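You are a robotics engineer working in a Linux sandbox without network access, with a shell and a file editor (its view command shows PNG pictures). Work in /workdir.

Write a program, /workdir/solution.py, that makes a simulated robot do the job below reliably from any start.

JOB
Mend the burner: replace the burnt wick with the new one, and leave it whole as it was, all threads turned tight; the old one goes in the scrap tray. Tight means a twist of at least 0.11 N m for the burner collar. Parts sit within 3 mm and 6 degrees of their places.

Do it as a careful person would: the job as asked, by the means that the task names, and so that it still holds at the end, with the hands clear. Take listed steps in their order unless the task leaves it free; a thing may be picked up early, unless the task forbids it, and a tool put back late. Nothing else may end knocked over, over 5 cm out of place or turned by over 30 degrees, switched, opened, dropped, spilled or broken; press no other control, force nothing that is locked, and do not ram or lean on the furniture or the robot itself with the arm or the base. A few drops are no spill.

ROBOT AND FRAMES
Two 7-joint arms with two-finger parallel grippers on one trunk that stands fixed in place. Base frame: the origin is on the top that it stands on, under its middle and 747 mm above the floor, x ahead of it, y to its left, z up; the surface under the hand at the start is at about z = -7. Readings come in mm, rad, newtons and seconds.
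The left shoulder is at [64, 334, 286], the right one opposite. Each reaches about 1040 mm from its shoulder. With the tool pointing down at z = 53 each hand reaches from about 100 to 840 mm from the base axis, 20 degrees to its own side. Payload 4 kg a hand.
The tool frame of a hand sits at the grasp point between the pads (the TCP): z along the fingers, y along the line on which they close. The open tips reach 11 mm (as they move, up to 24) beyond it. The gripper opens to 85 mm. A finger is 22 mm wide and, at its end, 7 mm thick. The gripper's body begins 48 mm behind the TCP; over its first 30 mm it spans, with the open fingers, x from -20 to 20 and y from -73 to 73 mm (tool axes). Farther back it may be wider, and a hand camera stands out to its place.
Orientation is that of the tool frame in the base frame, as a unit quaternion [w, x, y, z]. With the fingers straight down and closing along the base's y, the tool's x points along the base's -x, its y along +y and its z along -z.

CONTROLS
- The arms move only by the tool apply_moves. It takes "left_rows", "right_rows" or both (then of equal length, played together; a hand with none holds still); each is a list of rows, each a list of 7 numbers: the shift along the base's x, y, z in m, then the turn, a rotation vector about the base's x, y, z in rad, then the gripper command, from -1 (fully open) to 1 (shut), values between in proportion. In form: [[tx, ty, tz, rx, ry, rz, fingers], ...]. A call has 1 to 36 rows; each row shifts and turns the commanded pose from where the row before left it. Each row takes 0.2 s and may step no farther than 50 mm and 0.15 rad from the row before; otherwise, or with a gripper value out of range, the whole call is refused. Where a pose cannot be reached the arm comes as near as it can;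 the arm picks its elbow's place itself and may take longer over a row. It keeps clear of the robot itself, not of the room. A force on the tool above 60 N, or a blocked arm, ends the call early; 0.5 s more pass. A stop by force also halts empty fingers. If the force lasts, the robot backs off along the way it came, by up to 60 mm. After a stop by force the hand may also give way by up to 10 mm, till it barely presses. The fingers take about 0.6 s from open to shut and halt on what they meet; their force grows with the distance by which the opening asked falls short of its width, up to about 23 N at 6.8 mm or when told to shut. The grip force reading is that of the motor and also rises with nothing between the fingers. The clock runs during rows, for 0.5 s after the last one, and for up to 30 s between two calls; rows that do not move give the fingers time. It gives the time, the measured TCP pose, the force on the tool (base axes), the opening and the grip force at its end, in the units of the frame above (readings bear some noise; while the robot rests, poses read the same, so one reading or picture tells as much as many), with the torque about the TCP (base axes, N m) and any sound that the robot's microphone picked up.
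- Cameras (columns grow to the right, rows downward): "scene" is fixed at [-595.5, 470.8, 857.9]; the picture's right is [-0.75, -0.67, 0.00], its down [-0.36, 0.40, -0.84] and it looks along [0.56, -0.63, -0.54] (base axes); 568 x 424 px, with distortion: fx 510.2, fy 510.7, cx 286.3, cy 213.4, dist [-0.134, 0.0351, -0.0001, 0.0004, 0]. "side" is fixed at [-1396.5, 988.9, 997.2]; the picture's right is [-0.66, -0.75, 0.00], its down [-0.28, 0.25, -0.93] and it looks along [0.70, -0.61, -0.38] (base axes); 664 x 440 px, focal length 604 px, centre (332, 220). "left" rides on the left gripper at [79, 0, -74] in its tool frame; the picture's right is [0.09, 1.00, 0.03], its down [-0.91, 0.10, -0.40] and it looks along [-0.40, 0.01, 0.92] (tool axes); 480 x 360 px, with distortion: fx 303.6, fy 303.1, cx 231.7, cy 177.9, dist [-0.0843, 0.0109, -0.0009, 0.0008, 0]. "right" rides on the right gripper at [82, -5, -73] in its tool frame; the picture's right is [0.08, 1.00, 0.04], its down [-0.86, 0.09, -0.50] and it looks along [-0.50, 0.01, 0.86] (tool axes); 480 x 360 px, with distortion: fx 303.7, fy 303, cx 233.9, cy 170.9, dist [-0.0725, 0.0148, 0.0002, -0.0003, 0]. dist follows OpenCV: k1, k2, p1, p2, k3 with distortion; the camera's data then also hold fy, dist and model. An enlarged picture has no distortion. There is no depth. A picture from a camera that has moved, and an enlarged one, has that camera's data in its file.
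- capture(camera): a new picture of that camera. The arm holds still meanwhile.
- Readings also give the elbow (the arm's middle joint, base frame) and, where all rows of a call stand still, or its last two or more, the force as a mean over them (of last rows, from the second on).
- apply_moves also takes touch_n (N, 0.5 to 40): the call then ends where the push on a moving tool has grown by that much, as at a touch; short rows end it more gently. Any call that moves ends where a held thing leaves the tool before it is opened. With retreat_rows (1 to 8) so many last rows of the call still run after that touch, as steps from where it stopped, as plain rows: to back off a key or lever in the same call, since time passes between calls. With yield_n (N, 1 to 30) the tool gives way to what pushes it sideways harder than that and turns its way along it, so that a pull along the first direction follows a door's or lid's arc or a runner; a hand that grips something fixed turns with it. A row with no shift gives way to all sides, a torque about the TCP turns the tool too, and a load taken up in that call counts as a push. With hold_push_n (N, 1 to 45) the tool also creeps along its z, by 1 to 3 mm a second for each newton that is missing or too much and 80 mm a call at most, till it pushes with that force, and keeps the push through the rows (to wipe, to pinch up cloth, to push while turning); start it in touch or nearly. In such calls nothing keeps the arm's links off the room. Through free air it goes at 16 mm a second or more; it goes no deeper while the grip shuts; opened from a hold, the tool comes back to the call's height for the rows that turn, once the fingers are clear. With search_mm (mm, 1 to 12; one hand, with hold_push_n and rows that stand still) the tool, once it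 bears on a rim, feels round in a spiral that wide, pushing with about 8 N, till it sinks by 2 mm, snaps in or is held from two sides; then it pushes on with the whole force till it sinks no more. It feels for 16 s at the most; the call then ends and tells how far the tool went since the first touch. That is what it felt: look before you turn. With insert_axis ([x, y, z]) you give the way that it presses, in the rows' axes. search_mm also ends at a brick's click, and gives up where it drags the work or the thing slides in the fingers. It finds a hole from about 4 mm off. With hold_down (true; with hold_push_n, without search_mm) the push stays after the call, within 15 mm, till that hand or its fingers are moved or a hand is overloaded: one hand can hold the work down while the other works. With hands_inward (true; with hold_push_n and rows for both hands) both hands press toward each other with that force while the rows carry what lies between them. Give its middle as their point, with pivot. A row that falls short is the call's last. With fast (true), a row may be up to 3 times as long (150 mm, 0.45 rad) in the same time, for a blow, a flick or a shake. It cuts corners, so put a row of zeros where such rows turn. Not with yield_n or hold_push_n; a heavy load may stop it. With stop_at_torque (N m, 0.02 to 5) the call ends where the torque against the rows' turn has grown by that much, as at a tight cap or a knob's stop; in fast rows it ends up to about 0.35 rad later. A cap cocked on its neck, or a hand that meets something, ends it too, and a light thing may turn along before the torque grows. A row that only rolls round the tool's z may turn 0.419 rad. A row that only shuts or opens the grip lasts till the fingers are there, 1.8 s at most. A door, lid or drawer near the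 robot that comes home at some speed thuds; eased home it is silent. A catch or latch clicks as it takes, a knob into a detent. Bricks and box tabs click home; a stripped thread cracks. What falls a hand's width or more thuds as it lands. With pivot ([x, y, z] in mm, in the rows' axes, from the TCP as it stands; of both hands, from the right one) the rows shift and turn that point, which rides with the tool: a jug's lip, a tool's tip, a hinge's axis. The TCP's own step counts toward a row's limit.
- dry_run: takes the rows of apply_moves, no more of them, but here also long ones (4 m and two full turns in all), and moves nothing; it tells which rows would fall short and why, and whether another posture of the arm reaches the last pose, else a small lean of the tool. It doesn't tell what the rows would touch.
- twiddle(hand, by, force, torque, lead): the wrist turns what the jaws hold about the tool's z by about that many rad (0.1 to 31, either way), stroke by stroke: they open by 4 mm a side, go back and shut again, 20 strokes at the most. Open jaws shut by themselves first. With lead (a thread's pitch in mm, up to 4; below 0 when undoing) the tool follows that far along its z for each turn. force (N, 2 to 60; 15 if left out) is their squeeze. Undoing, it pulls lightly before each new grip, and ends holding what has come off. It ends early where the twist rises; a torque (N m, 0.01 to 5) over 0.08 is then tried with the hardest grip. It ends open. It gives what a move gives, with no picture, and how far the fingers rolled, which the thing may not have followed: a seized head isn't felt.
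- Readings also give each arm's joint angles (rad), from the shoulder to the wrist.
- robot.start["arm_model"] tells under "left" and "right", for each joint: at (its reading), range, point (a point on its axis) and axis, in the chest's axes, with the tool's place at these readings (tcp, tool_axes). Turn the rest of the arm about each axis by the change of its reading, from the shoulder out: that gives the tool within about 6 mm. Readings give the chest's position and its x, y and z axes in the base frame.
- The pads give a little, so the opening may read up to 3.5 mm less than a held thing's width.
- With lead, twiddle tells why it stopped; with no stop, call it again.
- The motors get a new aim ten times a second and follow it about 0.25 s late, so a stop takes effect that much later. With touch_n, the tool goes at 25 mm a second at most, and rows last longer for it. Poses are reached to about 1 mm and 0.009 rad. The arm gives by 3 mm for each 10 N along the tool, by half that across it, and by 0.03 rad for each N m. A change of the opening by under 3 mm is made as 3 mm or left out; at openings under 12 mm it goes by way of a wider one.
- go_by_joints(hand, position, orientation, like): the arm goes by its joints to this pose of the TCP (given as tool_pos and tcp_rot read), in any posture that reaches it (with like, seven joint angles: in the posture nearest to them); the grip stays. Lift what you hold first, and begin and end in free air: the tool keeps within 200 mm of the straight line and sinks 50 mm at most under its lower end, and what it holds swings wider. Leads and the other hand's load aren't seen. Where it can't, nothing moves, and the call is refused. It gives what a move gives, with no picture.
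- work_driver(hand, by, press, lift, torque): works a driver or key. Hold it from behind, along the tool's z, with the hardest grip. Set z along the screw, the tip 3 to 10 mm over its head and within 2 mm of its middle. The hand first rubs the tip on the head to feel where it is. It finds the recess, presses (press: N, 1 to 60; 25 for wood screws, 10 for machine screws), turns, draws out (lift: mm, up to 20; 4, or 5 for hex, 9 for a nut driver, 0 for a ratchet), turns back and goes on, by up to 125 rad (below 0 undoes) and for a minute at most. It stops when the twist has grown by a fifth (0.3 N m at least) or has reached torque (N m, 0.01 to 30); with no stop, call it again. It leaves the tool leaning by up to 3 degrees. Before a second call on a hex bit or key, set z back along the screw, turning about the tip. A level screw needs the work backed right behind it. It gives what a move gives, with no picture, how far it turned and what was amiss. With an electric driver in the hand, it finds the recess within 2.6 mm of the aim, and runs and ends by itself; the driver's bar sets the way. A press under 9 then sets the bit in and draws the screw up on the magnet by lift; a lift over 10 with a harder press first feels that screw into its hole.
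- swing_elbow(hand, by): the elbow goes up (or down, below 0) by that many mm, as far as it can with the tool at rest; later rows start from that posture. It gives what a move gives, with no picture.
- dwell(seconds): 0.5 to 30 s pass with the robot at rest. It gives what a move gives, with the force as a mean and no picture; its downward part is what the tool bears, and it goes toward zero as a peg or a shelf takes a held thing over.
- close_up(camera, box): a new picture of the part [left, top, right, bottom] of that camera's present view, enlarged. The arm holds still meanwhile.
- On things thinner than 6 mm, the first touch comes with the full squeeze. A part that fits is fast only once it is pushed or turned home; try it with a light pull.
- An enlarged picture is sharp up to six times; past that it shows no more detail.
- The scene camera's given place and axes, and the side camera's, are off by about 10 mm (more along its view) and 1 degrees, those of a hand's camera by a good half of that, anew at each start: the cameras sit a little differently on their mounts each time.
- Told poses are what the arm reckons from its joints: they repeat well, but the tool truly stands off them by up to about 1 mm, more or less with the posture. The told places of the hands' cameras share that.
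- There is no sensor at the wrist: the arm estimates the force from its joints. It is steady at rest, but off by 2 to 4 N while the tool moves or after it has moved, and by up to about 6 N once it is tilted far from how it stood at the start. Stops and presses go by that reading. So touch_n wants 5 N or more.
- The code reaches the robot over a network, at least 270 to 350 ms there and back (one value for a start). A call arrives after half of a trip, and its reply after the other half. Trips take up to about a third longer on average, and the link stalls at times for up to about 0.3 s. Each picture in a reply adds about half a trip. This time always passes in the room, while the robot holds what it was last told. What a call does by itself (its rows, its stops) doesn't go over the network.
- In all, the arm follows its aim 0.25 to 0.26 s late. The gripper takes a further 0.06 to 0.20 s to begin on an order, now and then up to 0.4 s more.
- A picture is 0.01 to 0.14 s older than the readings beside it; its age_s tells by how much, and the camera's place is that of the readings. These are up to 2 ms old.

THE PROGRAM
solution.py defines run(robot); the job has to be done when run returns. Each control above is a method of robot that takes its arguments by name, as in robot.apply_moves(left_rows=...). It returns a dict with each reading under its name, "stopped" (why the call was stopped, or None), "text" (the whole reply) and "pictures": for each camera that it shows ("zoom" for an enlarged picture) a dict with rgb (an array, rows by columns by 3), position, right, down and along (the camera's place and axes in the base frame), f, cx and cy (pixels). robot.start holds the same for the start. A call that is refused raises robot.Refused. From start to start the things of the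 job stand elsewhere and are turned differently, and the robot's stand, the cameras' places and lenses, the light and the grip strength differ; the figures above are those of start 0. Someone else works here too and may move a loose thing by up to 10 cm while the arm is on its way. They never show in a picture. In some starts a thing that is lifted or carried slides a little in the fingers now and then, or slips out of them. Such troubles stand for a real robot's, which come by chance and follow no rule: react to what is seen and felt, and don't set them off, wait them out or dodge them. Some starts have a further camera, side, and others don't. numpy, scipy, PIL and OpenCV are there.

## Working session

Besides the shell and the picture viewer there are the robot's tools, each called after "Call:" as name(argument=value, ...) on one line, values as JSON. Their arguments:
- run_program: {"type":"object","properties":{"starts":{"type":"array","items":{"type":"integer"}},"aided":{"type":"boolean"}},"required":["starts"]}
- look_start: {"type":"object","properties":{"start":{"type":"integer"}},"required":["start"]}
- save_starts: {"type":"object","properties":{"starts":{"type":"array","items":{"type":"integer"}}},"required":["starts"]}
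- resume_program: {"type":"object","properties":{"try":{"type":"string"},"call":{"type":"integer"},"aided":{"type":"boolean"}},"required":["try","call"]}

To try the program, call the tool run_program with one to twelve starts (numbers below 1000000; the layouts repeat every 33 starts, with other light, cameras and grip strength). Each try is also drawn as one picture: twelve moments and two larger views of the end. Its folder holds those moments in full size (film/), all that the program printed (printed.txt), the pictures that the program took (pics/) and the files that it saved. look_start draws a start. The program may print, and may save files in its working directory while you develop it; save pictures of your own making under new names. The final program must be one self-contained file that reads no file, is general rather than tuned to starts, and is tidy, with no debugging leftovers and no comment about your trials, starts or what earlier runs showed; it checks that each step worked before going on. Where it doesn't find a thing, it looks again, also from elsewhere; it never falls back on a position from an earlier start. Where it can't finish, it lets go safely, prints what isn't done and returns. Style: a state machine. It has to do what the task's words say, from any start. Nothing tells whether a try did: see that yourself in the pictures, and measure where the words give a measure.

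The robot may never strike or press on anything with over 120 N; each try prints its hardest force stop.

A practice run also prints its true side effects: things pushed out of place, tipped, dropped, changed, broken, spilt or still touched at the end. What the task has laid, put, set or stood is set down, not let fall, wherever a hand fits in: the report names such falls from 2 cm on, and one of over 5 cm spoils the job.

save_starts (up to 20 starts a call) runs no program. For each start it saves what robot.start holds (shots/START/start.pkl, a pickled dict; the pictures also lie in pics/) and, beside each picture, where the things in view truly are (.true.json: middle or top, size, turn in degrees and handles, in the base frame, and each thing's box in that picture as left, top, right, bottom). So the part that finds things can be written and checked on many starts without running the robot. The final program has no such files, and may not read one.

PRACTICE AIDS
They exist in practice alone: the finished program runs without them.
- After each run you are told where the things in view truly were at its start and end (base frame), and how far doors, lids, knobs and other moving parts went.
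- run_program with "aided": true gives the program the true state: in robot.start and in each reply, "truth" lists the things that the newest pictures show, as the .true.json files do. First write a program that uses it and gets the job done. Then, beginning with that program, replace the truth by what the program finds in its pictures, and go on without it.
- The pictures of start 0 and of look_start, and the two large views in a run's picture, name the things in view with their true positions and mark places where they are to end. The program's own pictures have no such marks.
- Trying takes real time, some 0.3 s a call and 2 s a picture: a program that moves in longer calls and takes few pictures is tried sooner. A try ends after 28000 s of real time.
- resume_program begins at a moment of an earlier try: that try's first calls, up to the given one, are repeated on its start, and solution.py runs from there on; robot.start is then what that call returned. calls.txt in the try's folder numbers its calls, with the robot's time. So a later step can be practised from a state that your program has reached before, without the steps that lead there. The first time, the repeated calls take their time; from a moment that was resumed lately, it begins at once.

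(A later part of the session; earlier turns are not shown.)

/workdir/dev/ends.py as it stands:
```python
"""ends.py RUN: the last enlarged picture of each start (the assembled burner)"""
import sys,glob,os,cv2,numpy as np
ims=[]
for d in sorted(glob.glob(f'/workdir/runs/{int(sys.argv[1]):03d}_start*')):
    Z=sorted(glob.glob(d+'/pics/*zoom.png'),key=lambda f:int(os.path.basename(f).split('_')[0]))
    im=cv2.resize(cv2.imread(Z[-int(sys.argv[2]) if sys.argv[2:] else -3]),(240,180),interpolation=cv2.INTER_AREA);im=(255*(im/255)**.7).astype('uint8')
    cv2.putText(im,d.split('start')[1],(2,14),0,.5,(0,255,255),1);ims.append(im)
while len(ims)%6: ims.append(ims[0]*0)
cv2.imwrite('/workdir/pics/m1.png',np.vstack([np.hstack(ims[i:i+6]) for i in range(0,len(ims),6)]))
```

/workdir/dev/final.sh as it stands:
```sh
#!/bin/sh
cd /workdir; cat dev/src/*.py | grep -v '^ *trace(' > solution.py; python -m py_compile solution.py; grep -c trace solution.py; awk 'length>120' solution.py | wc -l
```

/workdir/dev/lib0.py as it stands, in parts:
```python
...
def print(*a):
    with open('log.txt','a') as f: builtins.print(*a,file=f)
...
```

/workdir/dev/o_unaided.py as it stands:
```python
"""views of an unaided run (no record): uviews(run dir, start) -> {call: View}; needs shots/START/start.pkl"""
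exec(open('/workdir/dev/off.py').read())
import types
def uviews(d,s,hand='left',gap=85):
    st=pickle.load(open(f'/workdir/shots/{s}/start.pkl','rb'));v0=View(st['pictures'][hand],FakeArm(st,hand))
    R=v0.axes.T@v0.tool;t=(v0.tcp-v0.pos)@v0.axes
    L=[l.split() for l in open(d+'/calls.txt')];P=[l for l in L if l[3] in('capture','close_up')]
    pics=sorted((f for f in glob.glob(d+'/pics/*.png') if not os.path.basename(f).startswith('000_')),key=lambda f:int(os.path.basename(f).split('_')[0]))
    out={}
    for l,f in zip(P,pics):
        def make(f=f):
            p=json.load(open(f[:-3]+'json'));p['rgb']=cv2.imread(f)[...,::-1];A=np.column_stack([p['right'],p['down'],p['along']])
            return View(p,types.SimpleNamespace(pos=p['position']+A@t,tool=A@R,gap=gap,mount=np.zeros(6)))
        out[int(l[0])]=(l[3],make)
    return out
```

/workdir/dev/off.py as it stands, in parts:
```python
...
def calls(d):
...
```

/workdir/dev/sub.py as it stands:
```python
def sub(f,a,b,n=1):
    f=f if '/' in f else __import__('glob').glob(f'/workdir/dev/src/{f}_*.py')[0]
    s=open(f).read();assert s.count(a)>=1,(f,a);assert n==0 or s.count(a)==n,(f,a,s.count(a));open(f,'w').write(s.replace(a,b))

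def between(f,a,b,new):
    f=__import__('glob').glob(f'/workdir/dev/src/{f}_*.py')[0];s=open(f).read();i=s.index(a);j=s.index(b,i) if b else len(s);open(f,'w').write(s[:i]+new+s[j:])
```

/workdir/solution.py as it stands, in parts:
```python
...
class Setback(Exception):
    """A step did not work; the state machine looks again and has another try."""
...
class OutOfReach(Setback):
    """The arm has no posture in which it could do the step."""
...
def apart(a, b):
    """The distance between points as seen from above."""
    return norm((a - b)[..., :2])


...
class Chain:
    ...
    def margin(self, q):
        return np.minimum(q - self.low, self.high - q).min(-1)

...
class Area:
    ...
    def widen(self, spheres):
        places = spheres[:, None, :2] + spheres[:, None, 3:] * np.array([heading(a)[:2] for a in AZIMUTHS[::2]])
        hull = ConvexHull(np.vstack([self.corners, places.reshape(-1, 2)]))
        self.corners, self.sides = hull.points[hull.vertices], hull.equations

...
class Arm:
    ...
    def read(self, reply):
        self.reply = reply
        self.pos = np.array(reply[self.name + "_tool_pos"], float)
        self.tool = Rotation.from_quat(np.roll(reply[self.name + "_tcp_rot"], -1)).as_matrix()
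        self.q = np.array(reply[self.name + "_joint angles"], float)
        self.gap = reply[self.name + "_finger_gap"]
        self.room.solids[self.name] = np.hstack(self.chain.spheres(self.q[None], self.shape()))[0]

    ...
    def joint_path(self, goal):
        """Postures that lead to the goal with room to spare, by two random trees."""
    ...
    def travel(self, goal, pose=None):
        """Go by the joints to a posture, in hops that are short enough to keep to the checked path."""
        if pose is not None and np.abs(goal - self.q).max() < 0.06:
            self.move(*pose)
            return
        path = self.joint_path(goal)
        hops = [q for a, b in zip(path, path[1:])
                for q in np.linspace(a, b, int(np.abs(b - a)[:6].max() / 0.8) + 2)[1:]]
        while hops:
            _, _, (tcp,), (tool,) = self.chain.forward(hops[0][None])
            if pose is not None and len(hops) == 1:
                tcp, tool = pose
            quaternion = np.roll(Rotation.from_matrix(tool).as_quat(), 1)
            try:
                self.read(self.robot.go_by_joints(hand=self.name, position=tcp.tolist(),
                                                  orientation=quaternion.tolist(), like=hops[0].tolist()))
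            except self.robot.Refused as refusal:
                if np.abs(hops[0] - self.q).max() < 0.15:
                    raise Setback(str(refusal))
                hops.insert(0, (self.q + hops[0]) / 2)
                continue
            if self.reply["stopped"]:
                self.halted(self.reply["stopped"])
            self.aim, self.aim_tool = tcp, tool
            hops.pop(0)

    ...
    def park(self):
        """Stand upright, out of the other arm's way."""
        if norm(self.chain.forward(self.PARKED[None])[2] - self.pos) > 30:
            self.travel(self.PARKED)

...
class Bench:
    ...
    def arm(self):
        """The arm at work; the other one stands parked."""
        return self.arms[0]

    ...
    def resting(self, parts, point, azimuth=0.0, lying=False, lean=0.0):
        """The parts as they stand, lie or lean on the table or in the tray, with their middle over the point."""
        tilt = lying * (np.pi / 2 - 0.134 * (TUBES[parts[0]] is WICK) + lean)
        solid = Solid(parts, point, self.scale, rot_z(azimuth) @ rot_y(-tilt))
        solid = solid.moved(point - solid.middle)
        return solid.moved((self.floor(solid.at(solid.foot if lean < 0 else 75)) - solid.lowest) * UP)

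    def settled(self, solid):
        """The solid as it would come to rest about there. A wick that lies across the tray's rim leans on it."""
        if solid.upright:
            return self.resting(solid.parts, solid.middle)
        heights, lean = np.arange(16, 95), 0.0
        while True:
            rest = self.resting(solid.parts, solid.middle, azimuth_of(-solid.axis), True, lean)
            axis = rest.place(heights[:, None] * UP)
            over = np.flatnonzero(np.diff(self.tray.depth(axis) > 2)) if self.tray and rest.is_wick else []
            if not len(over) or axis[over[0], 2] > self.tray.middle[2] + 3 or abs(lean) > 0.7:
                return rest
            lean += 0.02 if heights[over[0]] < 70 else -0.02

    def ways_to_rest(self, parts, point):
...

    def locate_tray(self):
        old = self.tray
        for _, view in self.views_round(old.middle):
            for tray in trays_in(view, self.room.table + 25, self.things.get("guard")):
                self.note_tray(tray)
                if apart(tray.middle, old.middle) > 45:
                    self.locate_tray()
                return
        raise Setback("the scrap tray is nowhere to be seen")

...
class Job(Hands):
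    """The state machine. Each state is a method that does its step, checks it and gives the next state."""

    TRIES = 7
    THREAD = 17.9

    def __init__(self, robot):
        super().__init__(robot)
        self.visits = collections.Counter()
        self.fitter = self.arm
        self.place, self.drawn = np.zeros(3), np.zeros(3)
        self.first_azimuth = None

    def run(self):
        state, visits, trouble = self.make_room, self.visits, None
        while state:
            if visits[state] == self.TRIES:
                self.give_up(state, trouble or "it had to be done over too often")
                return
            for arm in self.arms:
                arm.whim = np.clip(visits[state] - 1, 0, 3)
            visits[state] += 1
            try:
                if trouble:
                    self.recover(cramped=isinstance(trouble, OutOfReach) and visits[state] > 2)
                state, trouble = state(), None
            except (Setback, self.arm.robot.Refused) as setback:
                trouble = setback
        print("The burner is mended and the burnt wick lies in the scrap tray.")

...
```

View /workdir/runs/055_start135/film.png

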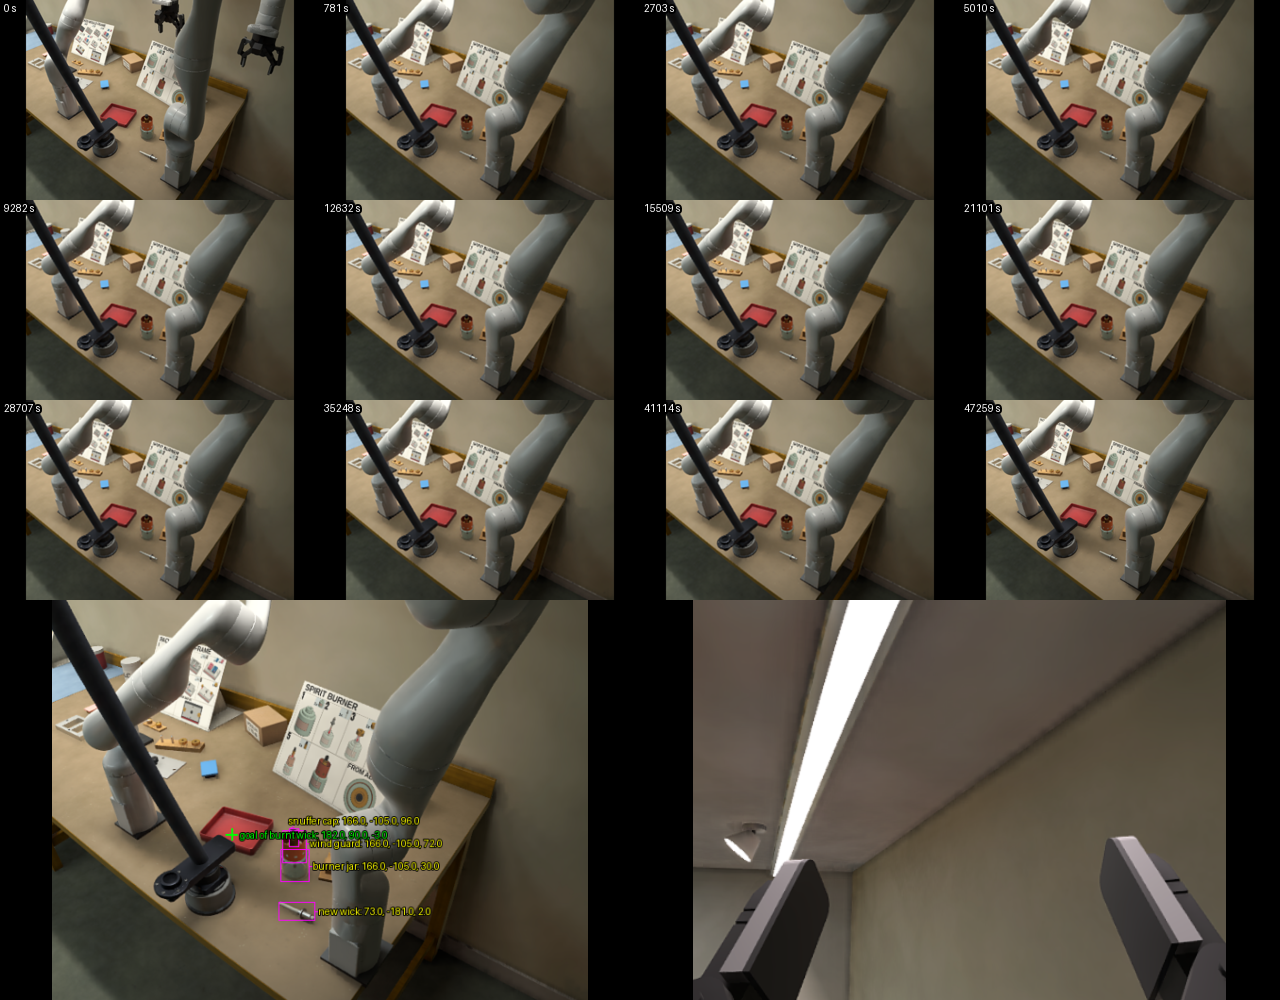

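```bash
cd /workdir/dev && cat > /tmp/e5.py <<'EOF'
from sub import *
sub('d','''        path = self.joint_path(goal)
        hops =''','''        path, refusals = self.joint_path(goal), 0
        hops =''')
sub('d','''                if np.abs(hops[0] - self.q).max() < 0.15:
                    raise Setback(str(refusal))
''','''                refusals += 1
                if refusals > 15 or np.abs(hops[0] - self.q).max() < 0.15:
                    raise OutOfReach(str(refusal))
''')
sub('g','''        while True:
            rest = self.resting(''','''        for _ in range(37):
            rest = self.resting(''')
sub('g''','''self.tray.middle[2] + 3 or abs(lean) > 0.7:
                return rest
            lean += 0.02 if heights[over[0]] < 70 else -0.02
''','''self.tray.middle[2] + 3:
                break
            lean += 0.02 if heights[over[0]] < 70 else -0.02
        return rest
''')
sub('g','''    def locate_tray(self):
''','''    def locate_tray(self, second_looks=2):
''')
sub('g','''                if apart(tray.middle, old.middle) > 45:
                    self.locate_tray()
''','''                if second_looks and apart(tray.middle, old.middle) > 45:
                    self.locate_tray(second_looks - 1)
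''')
EOF
PYTHONPATH=. python /tmp/e5.py; cd ..; dev/final.sh; cp solution.py bak/final_v4.py; grep -n "while \|itertools.count\|itertools.cycle" solution.py | cut -c1-130
python - <<'EOF'
# recursion audit by function name
import ast
t=ast.parse(open('/workdir/solution.py').read());G={}
for f in ast.walk(t):
    if isinstance(f,ast.FunctionDef):
        G.setdefault(f.name,set()).update(getattr(c.func,'attr',getattr(c.func,'id',None)) for c in ast.walk(f) if isinstance(c,ast.Call))
def reach(a):
    s,q=set(),[a]
    while q:
        for b in G.get(q.pop(),()):
            if b in G and b not in s: s.add(b);q.append(b)
    return s
print('recursive:',[a for a in G if a in reach(a)])
import glob,pickle
m=[]
for d in glob.glob('/workdir/runs/05[12]_start*'):
    n=best=0
    for c in pickle.load(open(d+'/record.pkl','rb')):
        n=n+(not isinstance(c[2],dict)) if c[0]=='go_by_joints' else 0;best=max(best,n)
    m.append(best)
print('most refusals in one travel',sorted(m))
EOF
cat >> solution.py <<'EOF'


class Done(BaseException): pass
class Spy:
    def __init__(s, r): s.r=r;s.Refused=r.Refused;s.start=r.start;s.n=0;s.k=0
    def __getattr__(s, name):
        def call(**k):
            s.n+=1
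            if s.n>200: raise Done()
            try: return getattr(s.r,name)(**k)
            except s.Refused as e:
                s.k+=1
                if s.k<7 or s.k%8==0: print(s.n,k['hand'],s.job.arm.q.round(2),np.round(k['like'],2),np.round(k['position']),str(e)[:110])
                raise
        return call
def run(robot):
    s=Spy(robot);s.job=Job(s)
    def stop(): print('measured after',s.n,'calls',s.k,'refusals');raise Done()
    s.job.choose_arm=stop
    try: s.job.run()
    except Done: pass
EOF
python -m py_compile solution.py
```

```text
0
0
319:        while self.move(pos - beyond * UP, step=1, touch_n=5):
411:                while len(rest) > 1:
434:        while hops:
1363:        while (wanted := wanted & (room.unseen > 100)).sum() > 3:
1777:        while state:
2046:        while len(good) < 8 and (choice := arm.choose(routes, costs, shape, [name])):
recursive: ['norm', 'calibrate', 'run', '__init__', 'solve', 'clearance', 'read', 'play', 'roll', 'locate_tray']
most refusals in one travel [0, 0, 0, 0, 0, 0, 0, 0, 0, 0, 0, 0, 0, 0, 0, 0, 0, 1, 1, 1, 1, 2, 2, 3]
```

```bash
cd /workdir && sed -i 's/    except Done: pass/    except Done: raise RuntimeError("diagnostic stop") from None/' solution.py && tail -3 solution.py
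```

```text
    s.job.choose_arm=stop
    try: s.job.run()
    except Done: raise RuntimeError("diagnostic stop") from None
```

Call:
run_program(starts=[135], aided=true)

```text
start 135: the program crashed; ended at 413 s after 200 calls; force stops 0; side effects: none; picture: runs/056_start135/film.png
truly, at the start (base frame, mm): burner jar middle [166.0, -105.0, 30.0], turned -179.0 degrees; new wick middle [73.0, -181.0, 2.0], turned 2.0 degrees; wind guard middle [166.0, -105.0, 72.0], turned -179.0 degrees; snuffer cap middle [166.0, -105.0, 96.0], turned -179.0 degrees; burner collar middle [166.0, -105.0, 64.0], turned -179.0 degrees; scrap tray top [182.0, 90.0, -3.0], turned -77.0 degrees; leaflet middle [501.0, -12.0, 117.0], turned -100.0 degrees; wick stand middle [226.0, -208.0, 15.0], turned -69.0 degrees
truly, at the end (base frame, mm): burner jar middle [166.0, -105.0, 30.0], turned -179.0 degrees; new wick middle [73.0, -181.0, 2.0], turned 2.0 degrees; wind guard middle [166.0, -105.0, 72.0], turned -179.0 degrees; snuffer cap middle [166.0, -105.0, 96.0], turned -179.0 degrees; burner collar middle [166.0, -105.0, 64.0], turned -179.0 degrees; scrap tray top [182.0, 90.0, -3.0], turned -77.0 degrees; wick stand middle [226.0, -208.0, 15.0], turned -69.0 degrees; scrap tray middle [182.0, 90.0, 6.0], turned -77.0 degrees
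Traceback (most recent call last):
  File "solution.py", line 2224, in run
    except Done: raise RuntimeError("diagnostic stop") from None
                 ^^^^^^^^^^^^^^^^^^^^^^^^^^^^^^^^^^^^^^^^^^^^^^^
RuntimeError: diagnostic stop
```

```bash
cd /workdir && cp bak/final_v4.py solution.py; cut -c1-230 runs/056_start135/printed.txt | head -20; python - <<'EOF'
L=[l.split() for l in open('/workdir/runs/056_start135/calls.txt')]
code={'apply_moves':'m','go_by_joints':'j','capture':'c','close_up':'Z','dwell':'d'}
print(len(L),''.join(code.get(l[3],'?') for l in L[:260]))
EOF
cat dev/src/c_room.py; grep -n "column\|self.low\|self.high" dev/src/b_chain.py
```

```text
Traceback (most recent call last):
  File "solution.py", line 2224, in run
    except Done: raise RuntimeError("diagnostic stop") from None
                 ^^^^^^^^^^^^^^^^^^^^^^^^^^^^^^^^^^^^^^^^^^^^^^^
RuntimeError: diagnostic stop
200 mmjjjjjjmcmcmcZZZZZjmcmcmcZjmcmcmcjmcmcmcjZjZjZjZjZjZjZjZjZjjZjmcmcmcjjjmcmcmcZZZZZjmcmcmcZZZZZjmcmcmcZZZZjmcmcmcZZZZjmcmcmcZZZjmcmcmcZZZZjjmcmcmcZZjmcmcmcZZZZjjmcmcmcZZZZjmcmcmcZZZZjjjmcmcmcZjjjmcmcm


# ---------------------------------------------------------------- the surroundings

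class Area:
    """A convex area, seen from above."""

    def __init__(self, spheres):
        self.corners = np.zeros((0, 2))
        self.widen(spheres)

    def widen(self, spheres):
        places = spheres[:, None, :2] + spheres[:, None, 3:] * np.array([heading(a)[:2] for a in AZIMUTHS[::2]])
        hull = ConvexHull(np.vstack([self.corners, places.reshape(-1, 2)]))
        self.corners, self.sides = hull.points[hull.vertices], hull.equations

    def depth(self, points):
        return -(points[..., :2] @ self.sides[:, :2].T + self.sides[:, 2]).max(-1)


class Room:
    """What the arms keep clear of: the table, the walls, known solids, seen points and all that is unseen."""

    CELL, SPAN, TALLEST, AMPLE = 20.0, 1700.0, 310.0, 45.0

    def __init__(self):
        self.table = 0.0
        self.solids = {}
        self.set_points(np.zeros((0, 3)))
        self.indoors = Area(MAST)
        line = np.arange(-self.SPAN, self.SPAN, self.CELL) + self.CELL / 2
        self.cells = np.stack(np.meshgrid(line, line, [0.0], indexing="ij"), -1)[:, :, 0]
        self.unseen = np.full(self.cells.shape[:2], self.TALLEST)

    def set_points(self, points):
        self.points, self.tree = points, cKDTree(points)

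    def unseen_height(self, points):
        """How high a thing could stand at these places without having been noticed."""
        index = ((points[..., :2] + self.SPAN) / self.CELL).astype(int)
        return self.unseen[index[..., 0], index[..., 1]]

    def clearance(self, spheres, ignore=()):
        """The room, up to AMPLE, that each sphere has."""
        above = spheres[..., 2] - self.table - self.unseen_height(spheres)
        room = np.minimum(np.minimum(above, self.indoors.depth(spheres)) - spheres[..., 3], self.AMPLE)
        low = spheres[..., 2] - spheres[..., 3] < self.TALLEST + 2 * self.AMPLE
        near = self.tree.query(spheres[low][:, :3], distance_upper_bound=55 + self.AMPLE)[0]
        room[low] = np.minimum(room[low], near - spheres[low][:, 3])
        solids = [MAST] + [solid for name, solid in self.solids.items() if name not in ignore]
        return np.minimum(room, room_between(spheres, np.vstack(solids)))
7:    return np.column_stack([np.linspace(a, b, count), np.full(count, float(radius))])
36:    return np.column_stack([points, np.zeros(len(points))])
61:        self.low, self.high = np.array(model["range"]).T
67:        self.column = beads(self.foot, self.foot + self.points[1, 2] * UP, 56, 9)
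90:                q = np.clip(wrap(q), self.low + keep_off, self.high - keep_off)
94:        return np.minimum(q - self.low, self.high - q).min(-1)
```

```bash
cd /workdir && python - <<'EOF'
import glob,os,cv2,numpy as np
d='runs/056_start135'
L=[l.split() for l in open(d+'/calls.txt')]
pics=sorted((f for f in glob.glob(d+'/pics/*.png') if not os.path.basename(f).startswith('000_')),key=lambda f:int(os.path.basename(f).split('_')[0]))
P=[l for l in L if l[3] in('capture','close_up')]
Z=[(l,f) for l,f in zip(P,pics) if l[3]=='close_up']
W=[(l,f) for l,f in zip(P,pics) if l[3]=='capture'][1::3]
ims=[]
for l,f in Z[:6]+Z[16:21]+Z[-1:]+W[:2]+W[5:7]+W[-2:]:
    im=cv2.resize(cv2.imread(f),(240,180),interpolation=cv2.INTER_AREA);im=(255*(im/255)**.75).astype('uint8');cv2.putText(im,l[0],(2,12),0,.42,(0,255,255),1);ims.append(im)
while len(ims)%6: ims.append(ims[0]*0)
cv2.imwrite('pics/m1.png',np.vstack([np.hstack(ims[i:i+6]) for i in range(0,len(ims),6)]))
EOF
```

```text
(no output)
```

View /workdir/pics/m1.png

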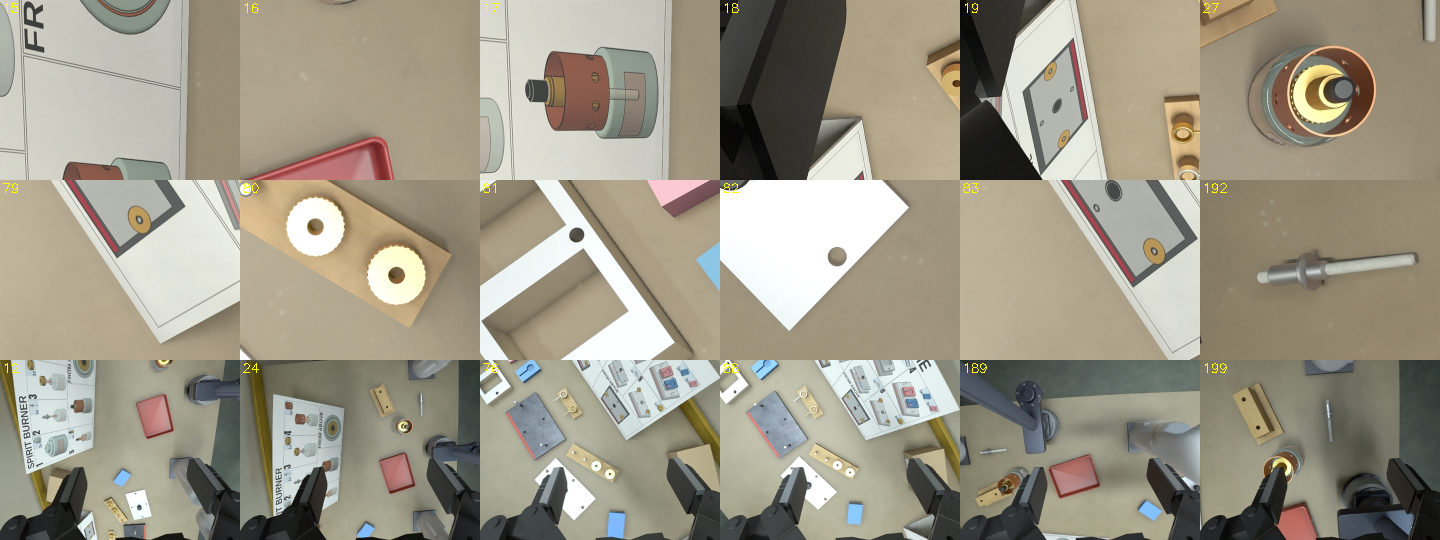

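```bash
cd /workdir && cat >> solution.py <<'EOF'


class Spy:
    def __init__(s, r): s.r=r;s.Refused=r.Refused;s.start=dict(r.start);s.n=0;s.k=0
    def __getattr__(s, name):
        def call(**k):
            s.n+=1
            if s.n>60: raise RuntimeError("too many calls")
            try: return getattr(s.r,name)(**k)
            except s.Refused as e:
                s.k+=1
                if s.k<6: print(s.n,'refused',np.round(k['like'],2),str(e)[:110])
                raise
        return call
def run(robot):
    s=Spy(robot);s.start.update(robot.dwell(seconds=0.5))
    for h in ('left','right'): print(h,s.start[h+'_joint angles'],s.start[h+'_tool_pos'])
    s.start['pictures']={h:robot.capture(camera=h)['pictures'][h] for h in ('left','right')}
    job=Job(s);job.room.indoors.widen(np.array([[300.,200,0,450]]))
    print('low',job.arm.chain.low,'margin',job.arm.chain.margin(job.arm.q))
    job.arm.park();print('parked',job.arm.q,'calls',s.n,'refusals',s.k)
    raise RuntimeError("diagnostic stop")
EOF
python -m py_compile solution.py
```

```text
(no output)
```

Call:
resume_program(try="055_start135", call=130, aided=true)

```text
start 135: the program crashed; ended at 295 s after 7 calls; force stops 0; side effects: none; picture: runs/057_start135/film.png
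truly, at the start (base frame, mm): burner jar middle [166.0, -105.0, 30.0], turned -179.0 degrees; new wick middle [73.0, -181.0, 2.0], turned 2.0 degrees; wind guard middle [166.0, -105.0, 72.0], turned -179.0 degrees; snuffer cap middle [166.0, -105.0, 96.0], turned -179.0 degrees; burner collar middle [166.0, -105.0, 64.0], turned -179.0 degrees; scrap tray top [182.0, 90.0, -3.0], turned -77.0 degrees; leaflet middle [501.0, -12.0, 117.0], turned -100.0 degrees; wick stand middle [226.0, -208.0, 15.0], turned -69.0 degrees
truly, at the end (base frame, mm): burner jar middle [166.0, -105.0, 30.0], turned -179.0 degrees; new wick middle [73.0, -181.0, 2.0], turned 2.0 degrees; wind guard middle [166.0, -105.0, 72.0], turned -179.0 degrees; snuffer cap middle [166.0, -105.0, 96.0], turned -179.0 degrees; burner collar middle [166.0, -105.0, 64.0], turned -179.0 degrees; scrap tray top [182.0, 90.0, -3.0], turned -77.0 degrees
left [-1.805, -0.901, -1.134, 1.332, 1.25, 1.817, -0.508] [180.2, 274.7, 802.4]
right [0.99, -0.332, 0.0, 0.606, -0.01, 0.396, 0.0] [134.6, -212.0, 1228.8]
low [-3.05433 -2.19911 -3.05433  0.03491 -3.05433 -2.04204 -3.05433] margin 0.22504000000000013
parked [ 0.997 -0.332 -0.002  0.604  0.     0.396 -0.002] calls 4 refusals 0
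Traceback (most recent call last):
  File "solution.py", line 2225, in run
    raise RuntimeError("diagnostic stop")
RuntimeError: diagnostic stop
```

```bash
cd /workdir/dev && cat > /tmp/e6.py <<'EOF'
from sub import *
sub('i','''    TRIES = 7
''','''    TRIES = 7
    SECONDS = 7200
''')
sub('i','''            if visits[state] == self.TRIES:
''','''            if visits[state] == self.TRIES or self.arm.reply["time"] > self.SECONDS:
''')
sub('i','"it had to be done over too often"','"steps had to be done over too often"')
EOF
PYTHONPATH=. python /tmp/e6.py; cd ..; dev/final.sh; cp solution.py bak/final_v4.py; cat > /tmp/o6.py <<'EOF'
exec(open('/workdir/dev/o_unaided.py').read())
C=pickle.load(open('/workdir/runs/052_start23/record.pkl','rb'))
print('time in all arm replies:',all(isinstance(c[2]['time'],float) for c in C if isinstance(c[2],dict) and c[0] in('apply_moves','go_by_joints')),C[0][2]['time'])
st=pickle.load(open('/workdir/shots/114/start.pkl','rb'));print(st['time'])
class R:
    start=st;n=0
    class Refused(Exception): pass
    def go_by_joints(s,**k):
        s.n+=1
        if s.n%2: raise s.Refused('no way')
        return dict(st,stopped=None,text='')
    def apply_moves(s,**k): return dict(st,stopped=None,text='')
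r=R();t=time.time();Job(r).run();print(r.n,'calls',round(time.time()-t),'s')
EOF
timeout 300 python /tmp/o6.py; python dev/ends.py 55
```

```text
0
0
time in all arm replies: True 0.0
0.0
Not done: make room, and all that follows (no way).
255 calls 6 s
```

View /workdir/pics/m1.png

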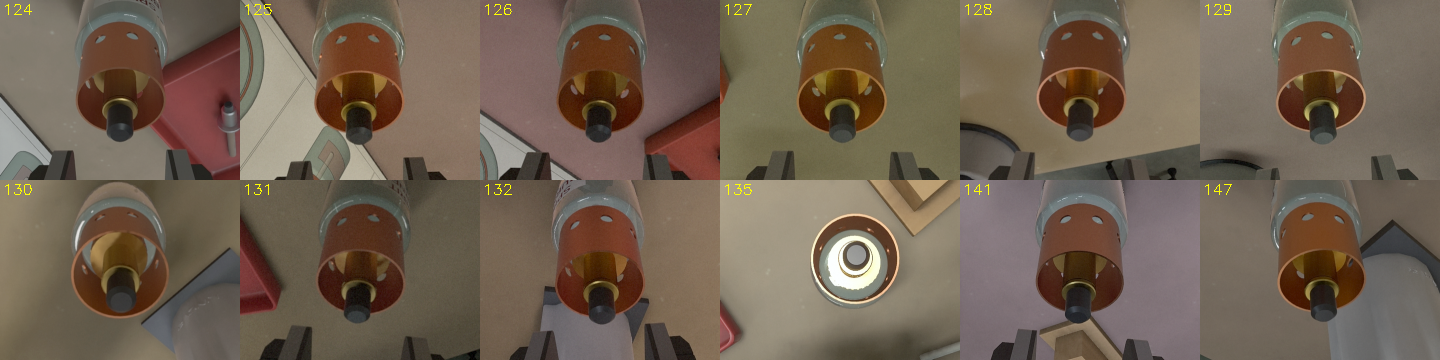

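```bash
cd /workdir && cmp solution.py bak/final_v4.py && tail -3 solution.py
```

```text
def run(robot):
    Job(robot).run()
```

Call:
run_program(starts=[133,134,168,136,137,138,139,140,142,143,144,149])

```text
start 133: the program ran to its end; ended at 1300 s after 588 calls; force stops 0; side effects: none; picture: runs/058_start133/film.png
truly, at the start (base frame, mm): burner jar middle [34.0, -145.0, 27.0], turned -67.0 degrees; new wick middle [209.0, -226.0, 0.0], turned -173.0 degrees; wind guard middle [34.0, -145.0, 68.0], turned -67.0 degrees; snuffer cap middle [34.0, -145.0, 91.0], turned -67.0 degrees; burnt wick middle [34.0, -145.0, 48.0], turned -67.0 degrees; scrap tray top [244.0, -29.0, -4.0], turned -95.0 degrees; leaflet middle [463.0, -185.0, 127.0], turned -81.0 degrees; wick stand middle [261.0, -419.0, 13.0], turned -34.0 degrees; scrap tray middle [244.0, -29.0, 5.0], turned -95.0 degrees; rubber pad middle [367.0, 147.0, 7.0], turned -120.0 degrees
truly, at the end (base frame, mm): burner jar middle [34.0, -145.0, 27.0], turned -69.0 degrees; new wick middle [35.0, -145.0, 48.0], turned -73.0 degrees; wind guard middle [34.0, -145.0, 68.0], turned -63.0 degrees; snuffer cap middle [34.0, -145.0, 91.0], turned -66.0 degrees; burner collar middle [34.0, -145.0, 61.0], turned 178.0 degrees; burnt wick middle [245.0, -14.0, 5.0], turned 4.0 degrees; scrap tray top [244.0, -29.0, -4.0], turned -95.0 degrees
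The burner is mended and the burnt wick lies in the scrap tray.

start 134: the program ran to its end; ended at 1194 s after 551 calls; force stops 0; side effects: none; picture: runs/058_start134/film.png
truly, at the start (base frame, mm): burner jar middle [563.0, -587.0, 27.0], turned -58.0 degrees; new wick middle [455.0, -500.0, 2.0], turned -172.0 degrees; wind guard middle [563.0, -587.0, 66.0], turned -58.0 degrees; snuffer cap middle [563.0, -587.0, 87.0], turned -58.0 degrees; burner collar middle [563.0, -587.0, 59.0], turned -58.0 degrees; burnt wick middle [563.0, -587.0, 47.0], turned -58.0 degrees; scrap tray top [411.0, -346.0, -2.0], turned -46.0 degrees; mould carton middle [518.0, 96.0, 28.0], turned -56.0 degrees; rubber pad middle [416.0, -105.0, 10.0], turned -28.0 degrees; wooden block middle [416.0, -105.0, 0.0], turned -28.0 degrees; thumb nut middle [357.0, -23.0, 19.0], turned -34.0 degrees; scrap tray middle [411.0, -346.0, 7.0], turned -46.0 degrees; thumb nut middle [315.0, 5.0, 19.0], turned -34.0 degrees; pin block middle [302.0, 14.0, 2.0], turned -34.0 degrees; guide pin middle [280.0, 29.0, 19.0], turned -34.0 degrees; leaflet middle [764.0, -398.0, 135.0], turned -41.0 degrees
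truly, at the end (base frame, mm): burner jar middle [562.0, -586.0, 27.0], turned -58.0 degrees; new wick middle [562.0, -586.0, 47.0], turned 67.0 degrees; wind guard middle [562.0, -586.0, 66.0], turned -58.0 degrees; snuffer cap middle [562.0, -587.0, 87.0], turned -58.0 degrees; burner collar middle [562.0, -586.0, 59.0], turned -27.0 degrees; burnt wick middle [401.0, -335.0, 7.0], turned 33.0 degrees; scrap tray top [411.0, -346.0, -2.0], turned -46.0 degrees
The burner is mended and the burnt wick lies in the scrap tray.

start 168: the program ran to its end; ended at 1374 s after 601 calls; force stops 0; side effects: none; picture: runs/058_start168/film.png
truly, at the start (base frame, mm): burner jar middle [166.0, -105.0, 30.0], turned -179.0 degrees; new wick middle [73.0, -181.0, 2.0], turned 2.0 degrees; wind guard middle [166.0, -105.0, 72.0], turned -179.0 degrees; snuffer cap middle [166.0, -105.0, 96.0], turned -179.0 degrees; scrap tray top [182.0, 90.0, -3.0], turned -77.0 degrees; leaflet middle [501.0, -12.0, 117.0], turned -100.0 degrees; wick stand middle [226.0, -208.0, 15.0], turned -69.0 degrees; scrap tray middle [182.0, 90.0, 6.0], turned -77.0 degrees
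truly, at the end (base frame, mm): burner jar middle [166.0, -105.0, 30.0], turned -178.0 degrees; wind guard middle [166.0, -105.0, 72.0], turned -179.0 degrees; snuffer cap middle [166.0, -106.0, 95.0], turned 135.0 degrees; burner collar middle [166.0, -105.0, 64.0], turned -11.0 degrees; burnt wick middle [182.0, 104.0, 7.0], turned -74.0 degrees; scrap tray top [182.0, 90.0, -3.0], turned -77.0 degrees
The burner is mended and the burnt wick lies in the scrap tray.

start 136: the program ran to its end; ended at 1132 s after 520 calls; force stops 0; side effects: none; picture: runs/058_start136/film.png
truly, at the start (base frame, mm): burner jar middle [199.0, -562.0, 28.0], turned -77.0 degrees; new wick middle [312.0, -647.0, 3.0], turned 168.0 degrees; wind guard middle [199.0, -562.0, 66.0], turned -77.0 degrees; snuffer cap middle [199.0, -562.0, 87.0], turned -77.0 degrees; scrap tray top [315.0, -404.0, -2.0], turned -83.0 degrees; leaflet middle [553.0, -487.0, 129.0], turned -84.0 degrees; wick stand middle [338.0, -866.0, 14.0], turned -86.0 degrees; thumb nut middle [318.0, -36.0, 19.0], turned -100.0 degrees; scrap tray middle [315.0, -404.0, 6.0], turned -83.0 degrees; thumb nut middle [309.0, -86.0, 19.0], turned -100.0 degrees; guide pin middle [326.0, 6.0, 20.0], turned -100.0 degrees; rubber pad middle [383.0, -174.0, 10.0], turned -78.0 degrees; guide pin middle [334.0, 48.0, 20.0], turned -100.0 degrees; mould carton middle [631.0, -124.0, 30.0], turned -105.0 degrees; wooden block middle [383.0, -174.0, 1.0], turned -78.0 degrees; pin block middle [321.0, -20.0, 3.0], turned -100.0 degrees
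truly, at the end (base frame, mm): burner jar middle [199.0, -561.0, 28.0], turned -77.0 degrees; new wick middle [199.0, -561.0, 47.0], turned 165.0 degrees; wind guard middle [199.0, -561.0, 66.0], turned -75.0 degrees; snuffer cap middle [199.0, -561.0, 87.0], turned -77.0 degrees; burner collar middle [199.0, -561.0, 59.0], turned -170.0 degrees; burnt wick middle [314.0, -391.0, 7.0], turned 4.0 degrees; scrap tray top [315.0, -404.0, -2.0], turned -83.0 degrees
The burner is mended and the burnt wick lies in the scrap tray.

start 137: the program ran to its end; ended at 1210 s after 537 calls; force stops 0; side effects: none; picture: runs/058_start137/film.png
truly, at the start (base frame, mm): burner jar middle [547.0, -640.0, 34.0], turned -38.0 degrees; new wick middle [458.0, -585.0, 7.0], turned 93.0 degrees; wind guard middle [547.0, -640.0, 75.0], turned -38.0 degrees; snuffer cap middle [547.0, -640.0, 98.0], turned -38.0 degrees; burner collar middle [547.0, -640.0, 67.0], turned -38.0 degrees; burnt wick middle [547.0, -640.0, 55.0], turned -38.0 degrees; scrap tray top [444.0, -367.0, 3.0], turned -44.0 degrees; scrap tray middle [444.0, -367.0, 12.0], turned -44.0 degrees; rubber pad middle [395.0, -136.0, 14.0], turned -48.0 degrees; thumb nut middle [316.0, -41.0, 22.0], turned -19.0 degrees; mould carton middle [621.0, 42.0, 43.0], turned -49.0 degrees; wooden block middle [395.0, -136.0, 4.0], turned -48.0 degrees; leaflet middle [723.0, -524.0, 125.0], turned -45.0 degrees; thumb nut middle [271.0, -25.0, 22.0], turned -19.0 degrees; pin block middle [257.0, -20.0, 6.0], turned -19.0 degrees; guide pin middle [195.0, 2.0, 22.0], turned -19.0 degrees
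truly, at the end (base frame, mm): burner jar middle [547.0, -640.0, 34.0], turned -37.0 degrees; new wick middle [547.0, -640.0, 55.0], turned 87.0 degrees; wind guard middle [548.0, -641.0, 75.0], turned -38.0 degrees; snuffer cap middle [548.0, -641.0, 98.0], turned -33.0 degrees; burner collar middle [547.0, -640.0, 67.0], turned -134.0 degrees; burnt wick middle [440.0, -352.0, 12.0], turned 11.0 degrees; scrap tray top [444.0, -368.0, 3.0], turned -44.0 degrees
The burner is mended and the burnt wick lies in the scrap tray.

start 138: the program ran to its end; ended at 1547 s after 746 calls; force stops 0; side effects: none; picture: runs/058_start138/film.png
truly, at the start (base frame, mm): burner jar middle [440.0, -729.0, 31.0], turned -105.0 degrees; new wick middle [361.0, -555.0, 6.0], turned 98.0 degrees; wind guard middle [440.0, -729.0, 70.0], turned -105.0 degrees; snuffer cap middle [440.0, -729.0, 91.0], turned -105.0 degrees; burner collar middle [440.0, -729.0, 63.0], turned -105.0 degrees; burnt wick middle [440.0, -729.0, 50.0], turned -105.0 degrees; scrap tray top [412.0, -372.0, 2.0], turned -56.0 degrees; thumb nut middle [362.0, -36.0, 21.0], turned -69.0 degrees; mould carton middle [586.0, -10.0, 32.0], turned -94.0 degrees; thumb nut middle [346.0, 7.0, 21.0], turned -69.0 degrees; rubber pad middle [398.0, -144.0, 12.0], turned -56.0 degrees; guide pin middle [332.0, 43.0, 20.0], turned -69.0 degrees; wooden block middle [398.0, -144.0, 3.0], turned -56.0 degrees; pin block middle [340.0, 21.0, 5.0], turned -69.0 degrees; guide pin middle [318.0, 79.0, 20.0], turned -69.0 degrees; cover plate middle [207.0, -78.0, 11.0], turned -74.0 degrees
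truly, at the end (base frame, mm): burner jar middle [440.0, -730.0, 31.0], turned -104.0 degrees; new wick middle [440.0, -730.0, 50.0], turned -58.0 degrees; wind guard middle [440.0, -730.0, 70.0], turned -105.0 degrees; snuffer cap middle [440.0, -730.0, 91.0], turned -105.0 degrees; burner collar middle [440.0, -730.0, 63.0], turned -93.0 degrees; burnt wick middle [406.0, -359.0, 10.0], turned 26.0 degrees; scrap tray top [412.0, -372.0, 2.0], turned -56.0 degrees
The burner is mended and the burnt wick lies in the scrap tray.

start 139: the program ran to its end; ended at 1055 s after 471 calls; force stops 0; side effects: none; picture: runs/058_start139/film.png
truly, at the start (base frame, mm): burner jar middle [181.0, -129.0, 30.0], turned -91.0 degrees; new wick middle [176.0, 0.0, 4.0], turned 30.0 degrees; wind guard middle [181.0, -129.0, 70.0], turned -91.0 degrees; snuffer cap middle [181.0, -129.0, 92.0], turned -91.0 degrees; burner collar middle [181.0, -129.0, 63.0], turned -91.0 degrees; burnt wick middle [181.0, -129.0, 50.0], turned -91.0 degrees; scrap tray top [203.0, 139.0, -1.0], turned -81.0 degrees; leaflet middle [387.0, 93.0, 122.0], turned -82.0 degrees; wick stand middle [247.0, -252.0, 15.0], turned -75.0 degrees
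truly, at the end (base frame, mm): burner jar middle [181.0, -129.0, 30.0], turned -91.0 degrees; new wick middle [181.0, -129.0, 50.0], turned -45.0 degrees; wind guard middle [181.0, -130.0, 70.0], turned -91.0 degrees; snuffer cap middle [181.0, -130.0, 92.0], turned -91.0 degrees; burner collar middle [181.0, -129.0, 63.0], turned -156.0 degrees; burnt wick middle [205.0, 153.0, 8.0], turned -3.0 degrees; scrap tray top [203.0, 139.0, -1.0], turned -81.0 degrees
The burner is mended and the burnt wick lies in the scrap tray.

start 140: the program ran to its end; ended at 1288 s after 623 calls; force stops 0; side effects: none; picture: runs/058_start140/film.png
truly, at the start (base frame, mm): burner jar middle [67.0, -106.0, 29.0], turned -132.0 degrees; new wick middle [273.0, -85.0, 4.0], turned 40.0 degrees; wind guard middle [67.0, -106.0, 69.0], turned -132.0 degrees; snuffer cap middle [67.0, -106.0, 90.0], turned -132.0 degrees; burner collar middle [67.0, -106.0, 61.0], turned -132.0 degrees; scrap tray top [230.0, 162.0, -1.0], turned -87.0 degrees; leaflet middle [427.0, -69.0, 128.0], turned -83.0 degrees; wick stand middle [217.0, -283.0, 15.0], turned -71.0 degrees
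truly, at the end (base frame, mm): burner jar middle [67.0, -106.0, 29.0], turned -132.0 degrees; new wick middle [67.0, -106.0, 49.0], turned -77.0 degrees; wind guard middle [66.0, -106.0, 69.0], turned -133.0 degrees; snuffer cap middle [66.0, -107.0, 90.0], turned -138.0 degrees; burner collar middle [67.0, -106.0, 61.0], turned -44.0 degrees; burnt wick middle [231.0, 176.0, 8.0], turned -12.0 degrees; scrap tray top [230.0, 162.0, -1.0], turned -87.0 degrees
The burner is mended and the burnt wick lies in the scrap tray.

start 142: the program ran to its end; ended at 1169 s after 520 calls; force stops 0; side effects: none; picture: runs/058_start142/film.png
truly, at the start (base frame, mm): burner jar middle [267.0, -93.0, 35.0], turned -69.0 degrees; new wick middle [161.0, -57.0, 8.0], turned 82.0 degrees; wind guard middle [267.0, -93.0, 78.0], turned -69.0 degrees; snuffer cap middle [267.0, -93.0, 101.0], turned -69.0 degrees; burnt wick middle [267.0, -93.0, 57.0], turned -69.0 degrees; scrap tray top [189.0, 168.0, 3.0], turned -73.0 degrees; leaflet middle [397.0, 143.0, 136.0], turned -74.0 degrees; mould carton middle [489.0, 479.0, 34.0], turned -76.0 degrees; scrap tray middle [189.0, 168.0, 12.0], turned -73.0 degrees; wick stand middle [207.0, -268.0, 20.0], turned -28.0 degrees
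truly, at the end (base frame, mm): burner jar middle [268.0, -92.0, 35.0], turned -67.0 degrees; new wick middle [268.0, -93.0, 57.0], turned 116.0 degrees; wind guard middle [268.0, -92.0, 78.0], turned -69.0 degrees; snuffer cap middle [267.0, -92.0, 101.0], turned -68.0 degrees; burner collar middle [268.0, -92.0, 70.0], turned -115.0 degrees; burnt wick middle [184.0, 183.0, 12.0], turned -161.0 degrees; scrap tray top [189.0, 169.0, 3.0], turned -73.0 degrees
The burner is mended and the burnt wick lies in the scrap tray.

start 143: the program ran to its end; ended at 1583 s after 698 calls; force stops 0; side effects: none; picture: runs/058_start143/film.png
truly, at the start (base frame, mm): burner jar middle [214.0, -378.0, 29.0], turned 5.0 degrees; new wick middle [345.0, -276.0, 5.0], turned -125.0 degrees; wind guard middle [214.0, -378.0, 65.0], turned 5.0 degrees; snuffer cap middle [214.0, -378.0, 85.0], turned 5.0 degrees; burnt wick middle [214.0, -378.0, 47.0], turned 5.0 degrees; scrap tray top [262.0, -136.0, 1.0], turned -67.0 degrees; wick stand middle [251.0, -572.0, 16.0], turned -129.0 degrees; leaflet middle [513.0, -178.0, 125.0], turned -79.0 degrees; rubber pad middle [325.0, 105.0, 12.0], turned -78.0 degrees; scrap tray middle [262.0, -136.0, 9.0], turned -67.0 degrees; wooden block middle [325.0, 105.0, 3.0], turned -78.0 degrees; mould carton middle [544.0, 201.0, 30.0], turned -83.0 degrees; thumb nut middle [357.0, 190.0, 20.0], turned -50.0 degrees
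truly, at the end (base frame, mm): burner jar middle [215.0, -380.0, 29.0], turned 7.0 degrees; new wick middle [215.0, -380.0, 47.0], turned 83.0 degrees; wind guard middle [215.0, -380.0, 65.0], turned 1.0 degrees; snuffer cap middle [215.0, -380.0, 85.0], turned 5.0 degrees; burner collar middle [215.0, -380.0, 58.0], turned 157.0 degrees; burnt wick middle [271.0, -138.0, 9.0], turned 179.0 degrees; scrap tray top [262.0, -136.0, 1.0], turned -67.0 degrees
The burner is mended and the burnt wick lies in the scrap tray.

start 144: the program ran to its end; ended at 1351 s after 570 calls; force stops 0; side effects: none; picture: runs/058_start144/film.png
truly, at the start (base frame, mm): burner jar middle [141.0, 41.0, 29.0], turned -129.0 degrees; new wick middle [38.0, -216.0, 3.0], turned -173.0 degrees; wind guard middle [141.0, 41.0, 68.0], turned -129.0 degrees; snuffer cap middle [141.0, 41.0, 90.0], turned -129.0 degrees; scrap tray top [170.0, -104.0, -2.0], turned 4.0 degrees; leaflet middle [371.0, 77.0, 122.0], turned -87.0 degrees; rubber pad middle [342.0, 392.0, 9.0], turned -87.0 degrees; wooden block middle [342.0, 392.0, 0.0], turned -87.0 degrees; wick stand middle [218.0, -253.0, 15.0], turned 105.0 degrees; mould carton middle [575.0, 475.0, 57.0], turned -48.0 degrees; thumb nut middle [336.0, 493.0, 18.0], turned -122.0 degrees; scrap tray middle [170.0, -104.0, 6.0], turned 4.0 degrees
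truly, at the end (base frame, mm): burner jar middle [141.0, 41.0, 29.0], turned -128.0 degrees; new wick middle [141.0, 41.0, 48.0], turned -140.0 degrees; wind guard middle [141.0, 41.0, 68.0], turned -129.0 degrees; snuffer cap middle [141.0, 41.0, 90.0], turned -136.0 degrees; burner collar middle [141.0, 41.0, 61.0], turned -158.0 degrees; burnt wick middle [158.0, -113.0, 7.0], turned 136.0 degrees; scrap tray top [170.0, -104.0, -2.0], turned 4.0 degrees
The burner is mended and the burnt wick lies in the scrap tray.

start 149: the program ran to its end; ended at 1661 s after 848 calls; force stops 0; side effects: none; picture: runs/058_start149/film.png
truly, at the start (base frame, mm): burner jar middle [99.0, -36.0, 32.0], turned -73.0 degrees; new wick middle [327.0, -301.0, 5.0], turned 7.0 degrees; wind guard middle [99.0, -36.0, 74.0], turned -73.0 degrees; snuffer cap middle [99.0, -36.0, 97.0], turned -73.0 degrees; burner collar middle [99.0, -36.0, 66.0], turned -73.0 degrees; burnt wick middle [99.0, -36.0, 53.0], turned -73.0 degrees; scrap tray top [238.0, -50.0, 0.0], turned 96.0 degrees; leaflet middle [493.0, -113.0, 134.0], turned -73.0 degrees; wick stand middle [177.0, -248.0, 18.0], turned -131.0 degrees; scrap tray middle [238.0, -50.0, 8.0], turned 96.0 degrees
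truly, at the end (base frame, mm): burner jar middle [99.0, -36.0, 32.0], turned -74.0 degrees; new wick middle [99.0, -36.0, 53.0], turned -112.0 degrees; wind guard middle [99.0, -36.0, 74.0], turned -133.0 degrees; snuffer cap middle [98.0, -36.0, 97.0], turned -73.0 degrees; burner collar middle [99.0, -36.0, 66.0], turned -70.0 degrees; burnt wick middle [236.0, -35.0, 9.0], turned 12.0 degrees; scrap tray top [238.0, -50.0, 0.0], turned 96.0 degrees
The burner is mended and the burnt wick lies in the scrap tray.
```

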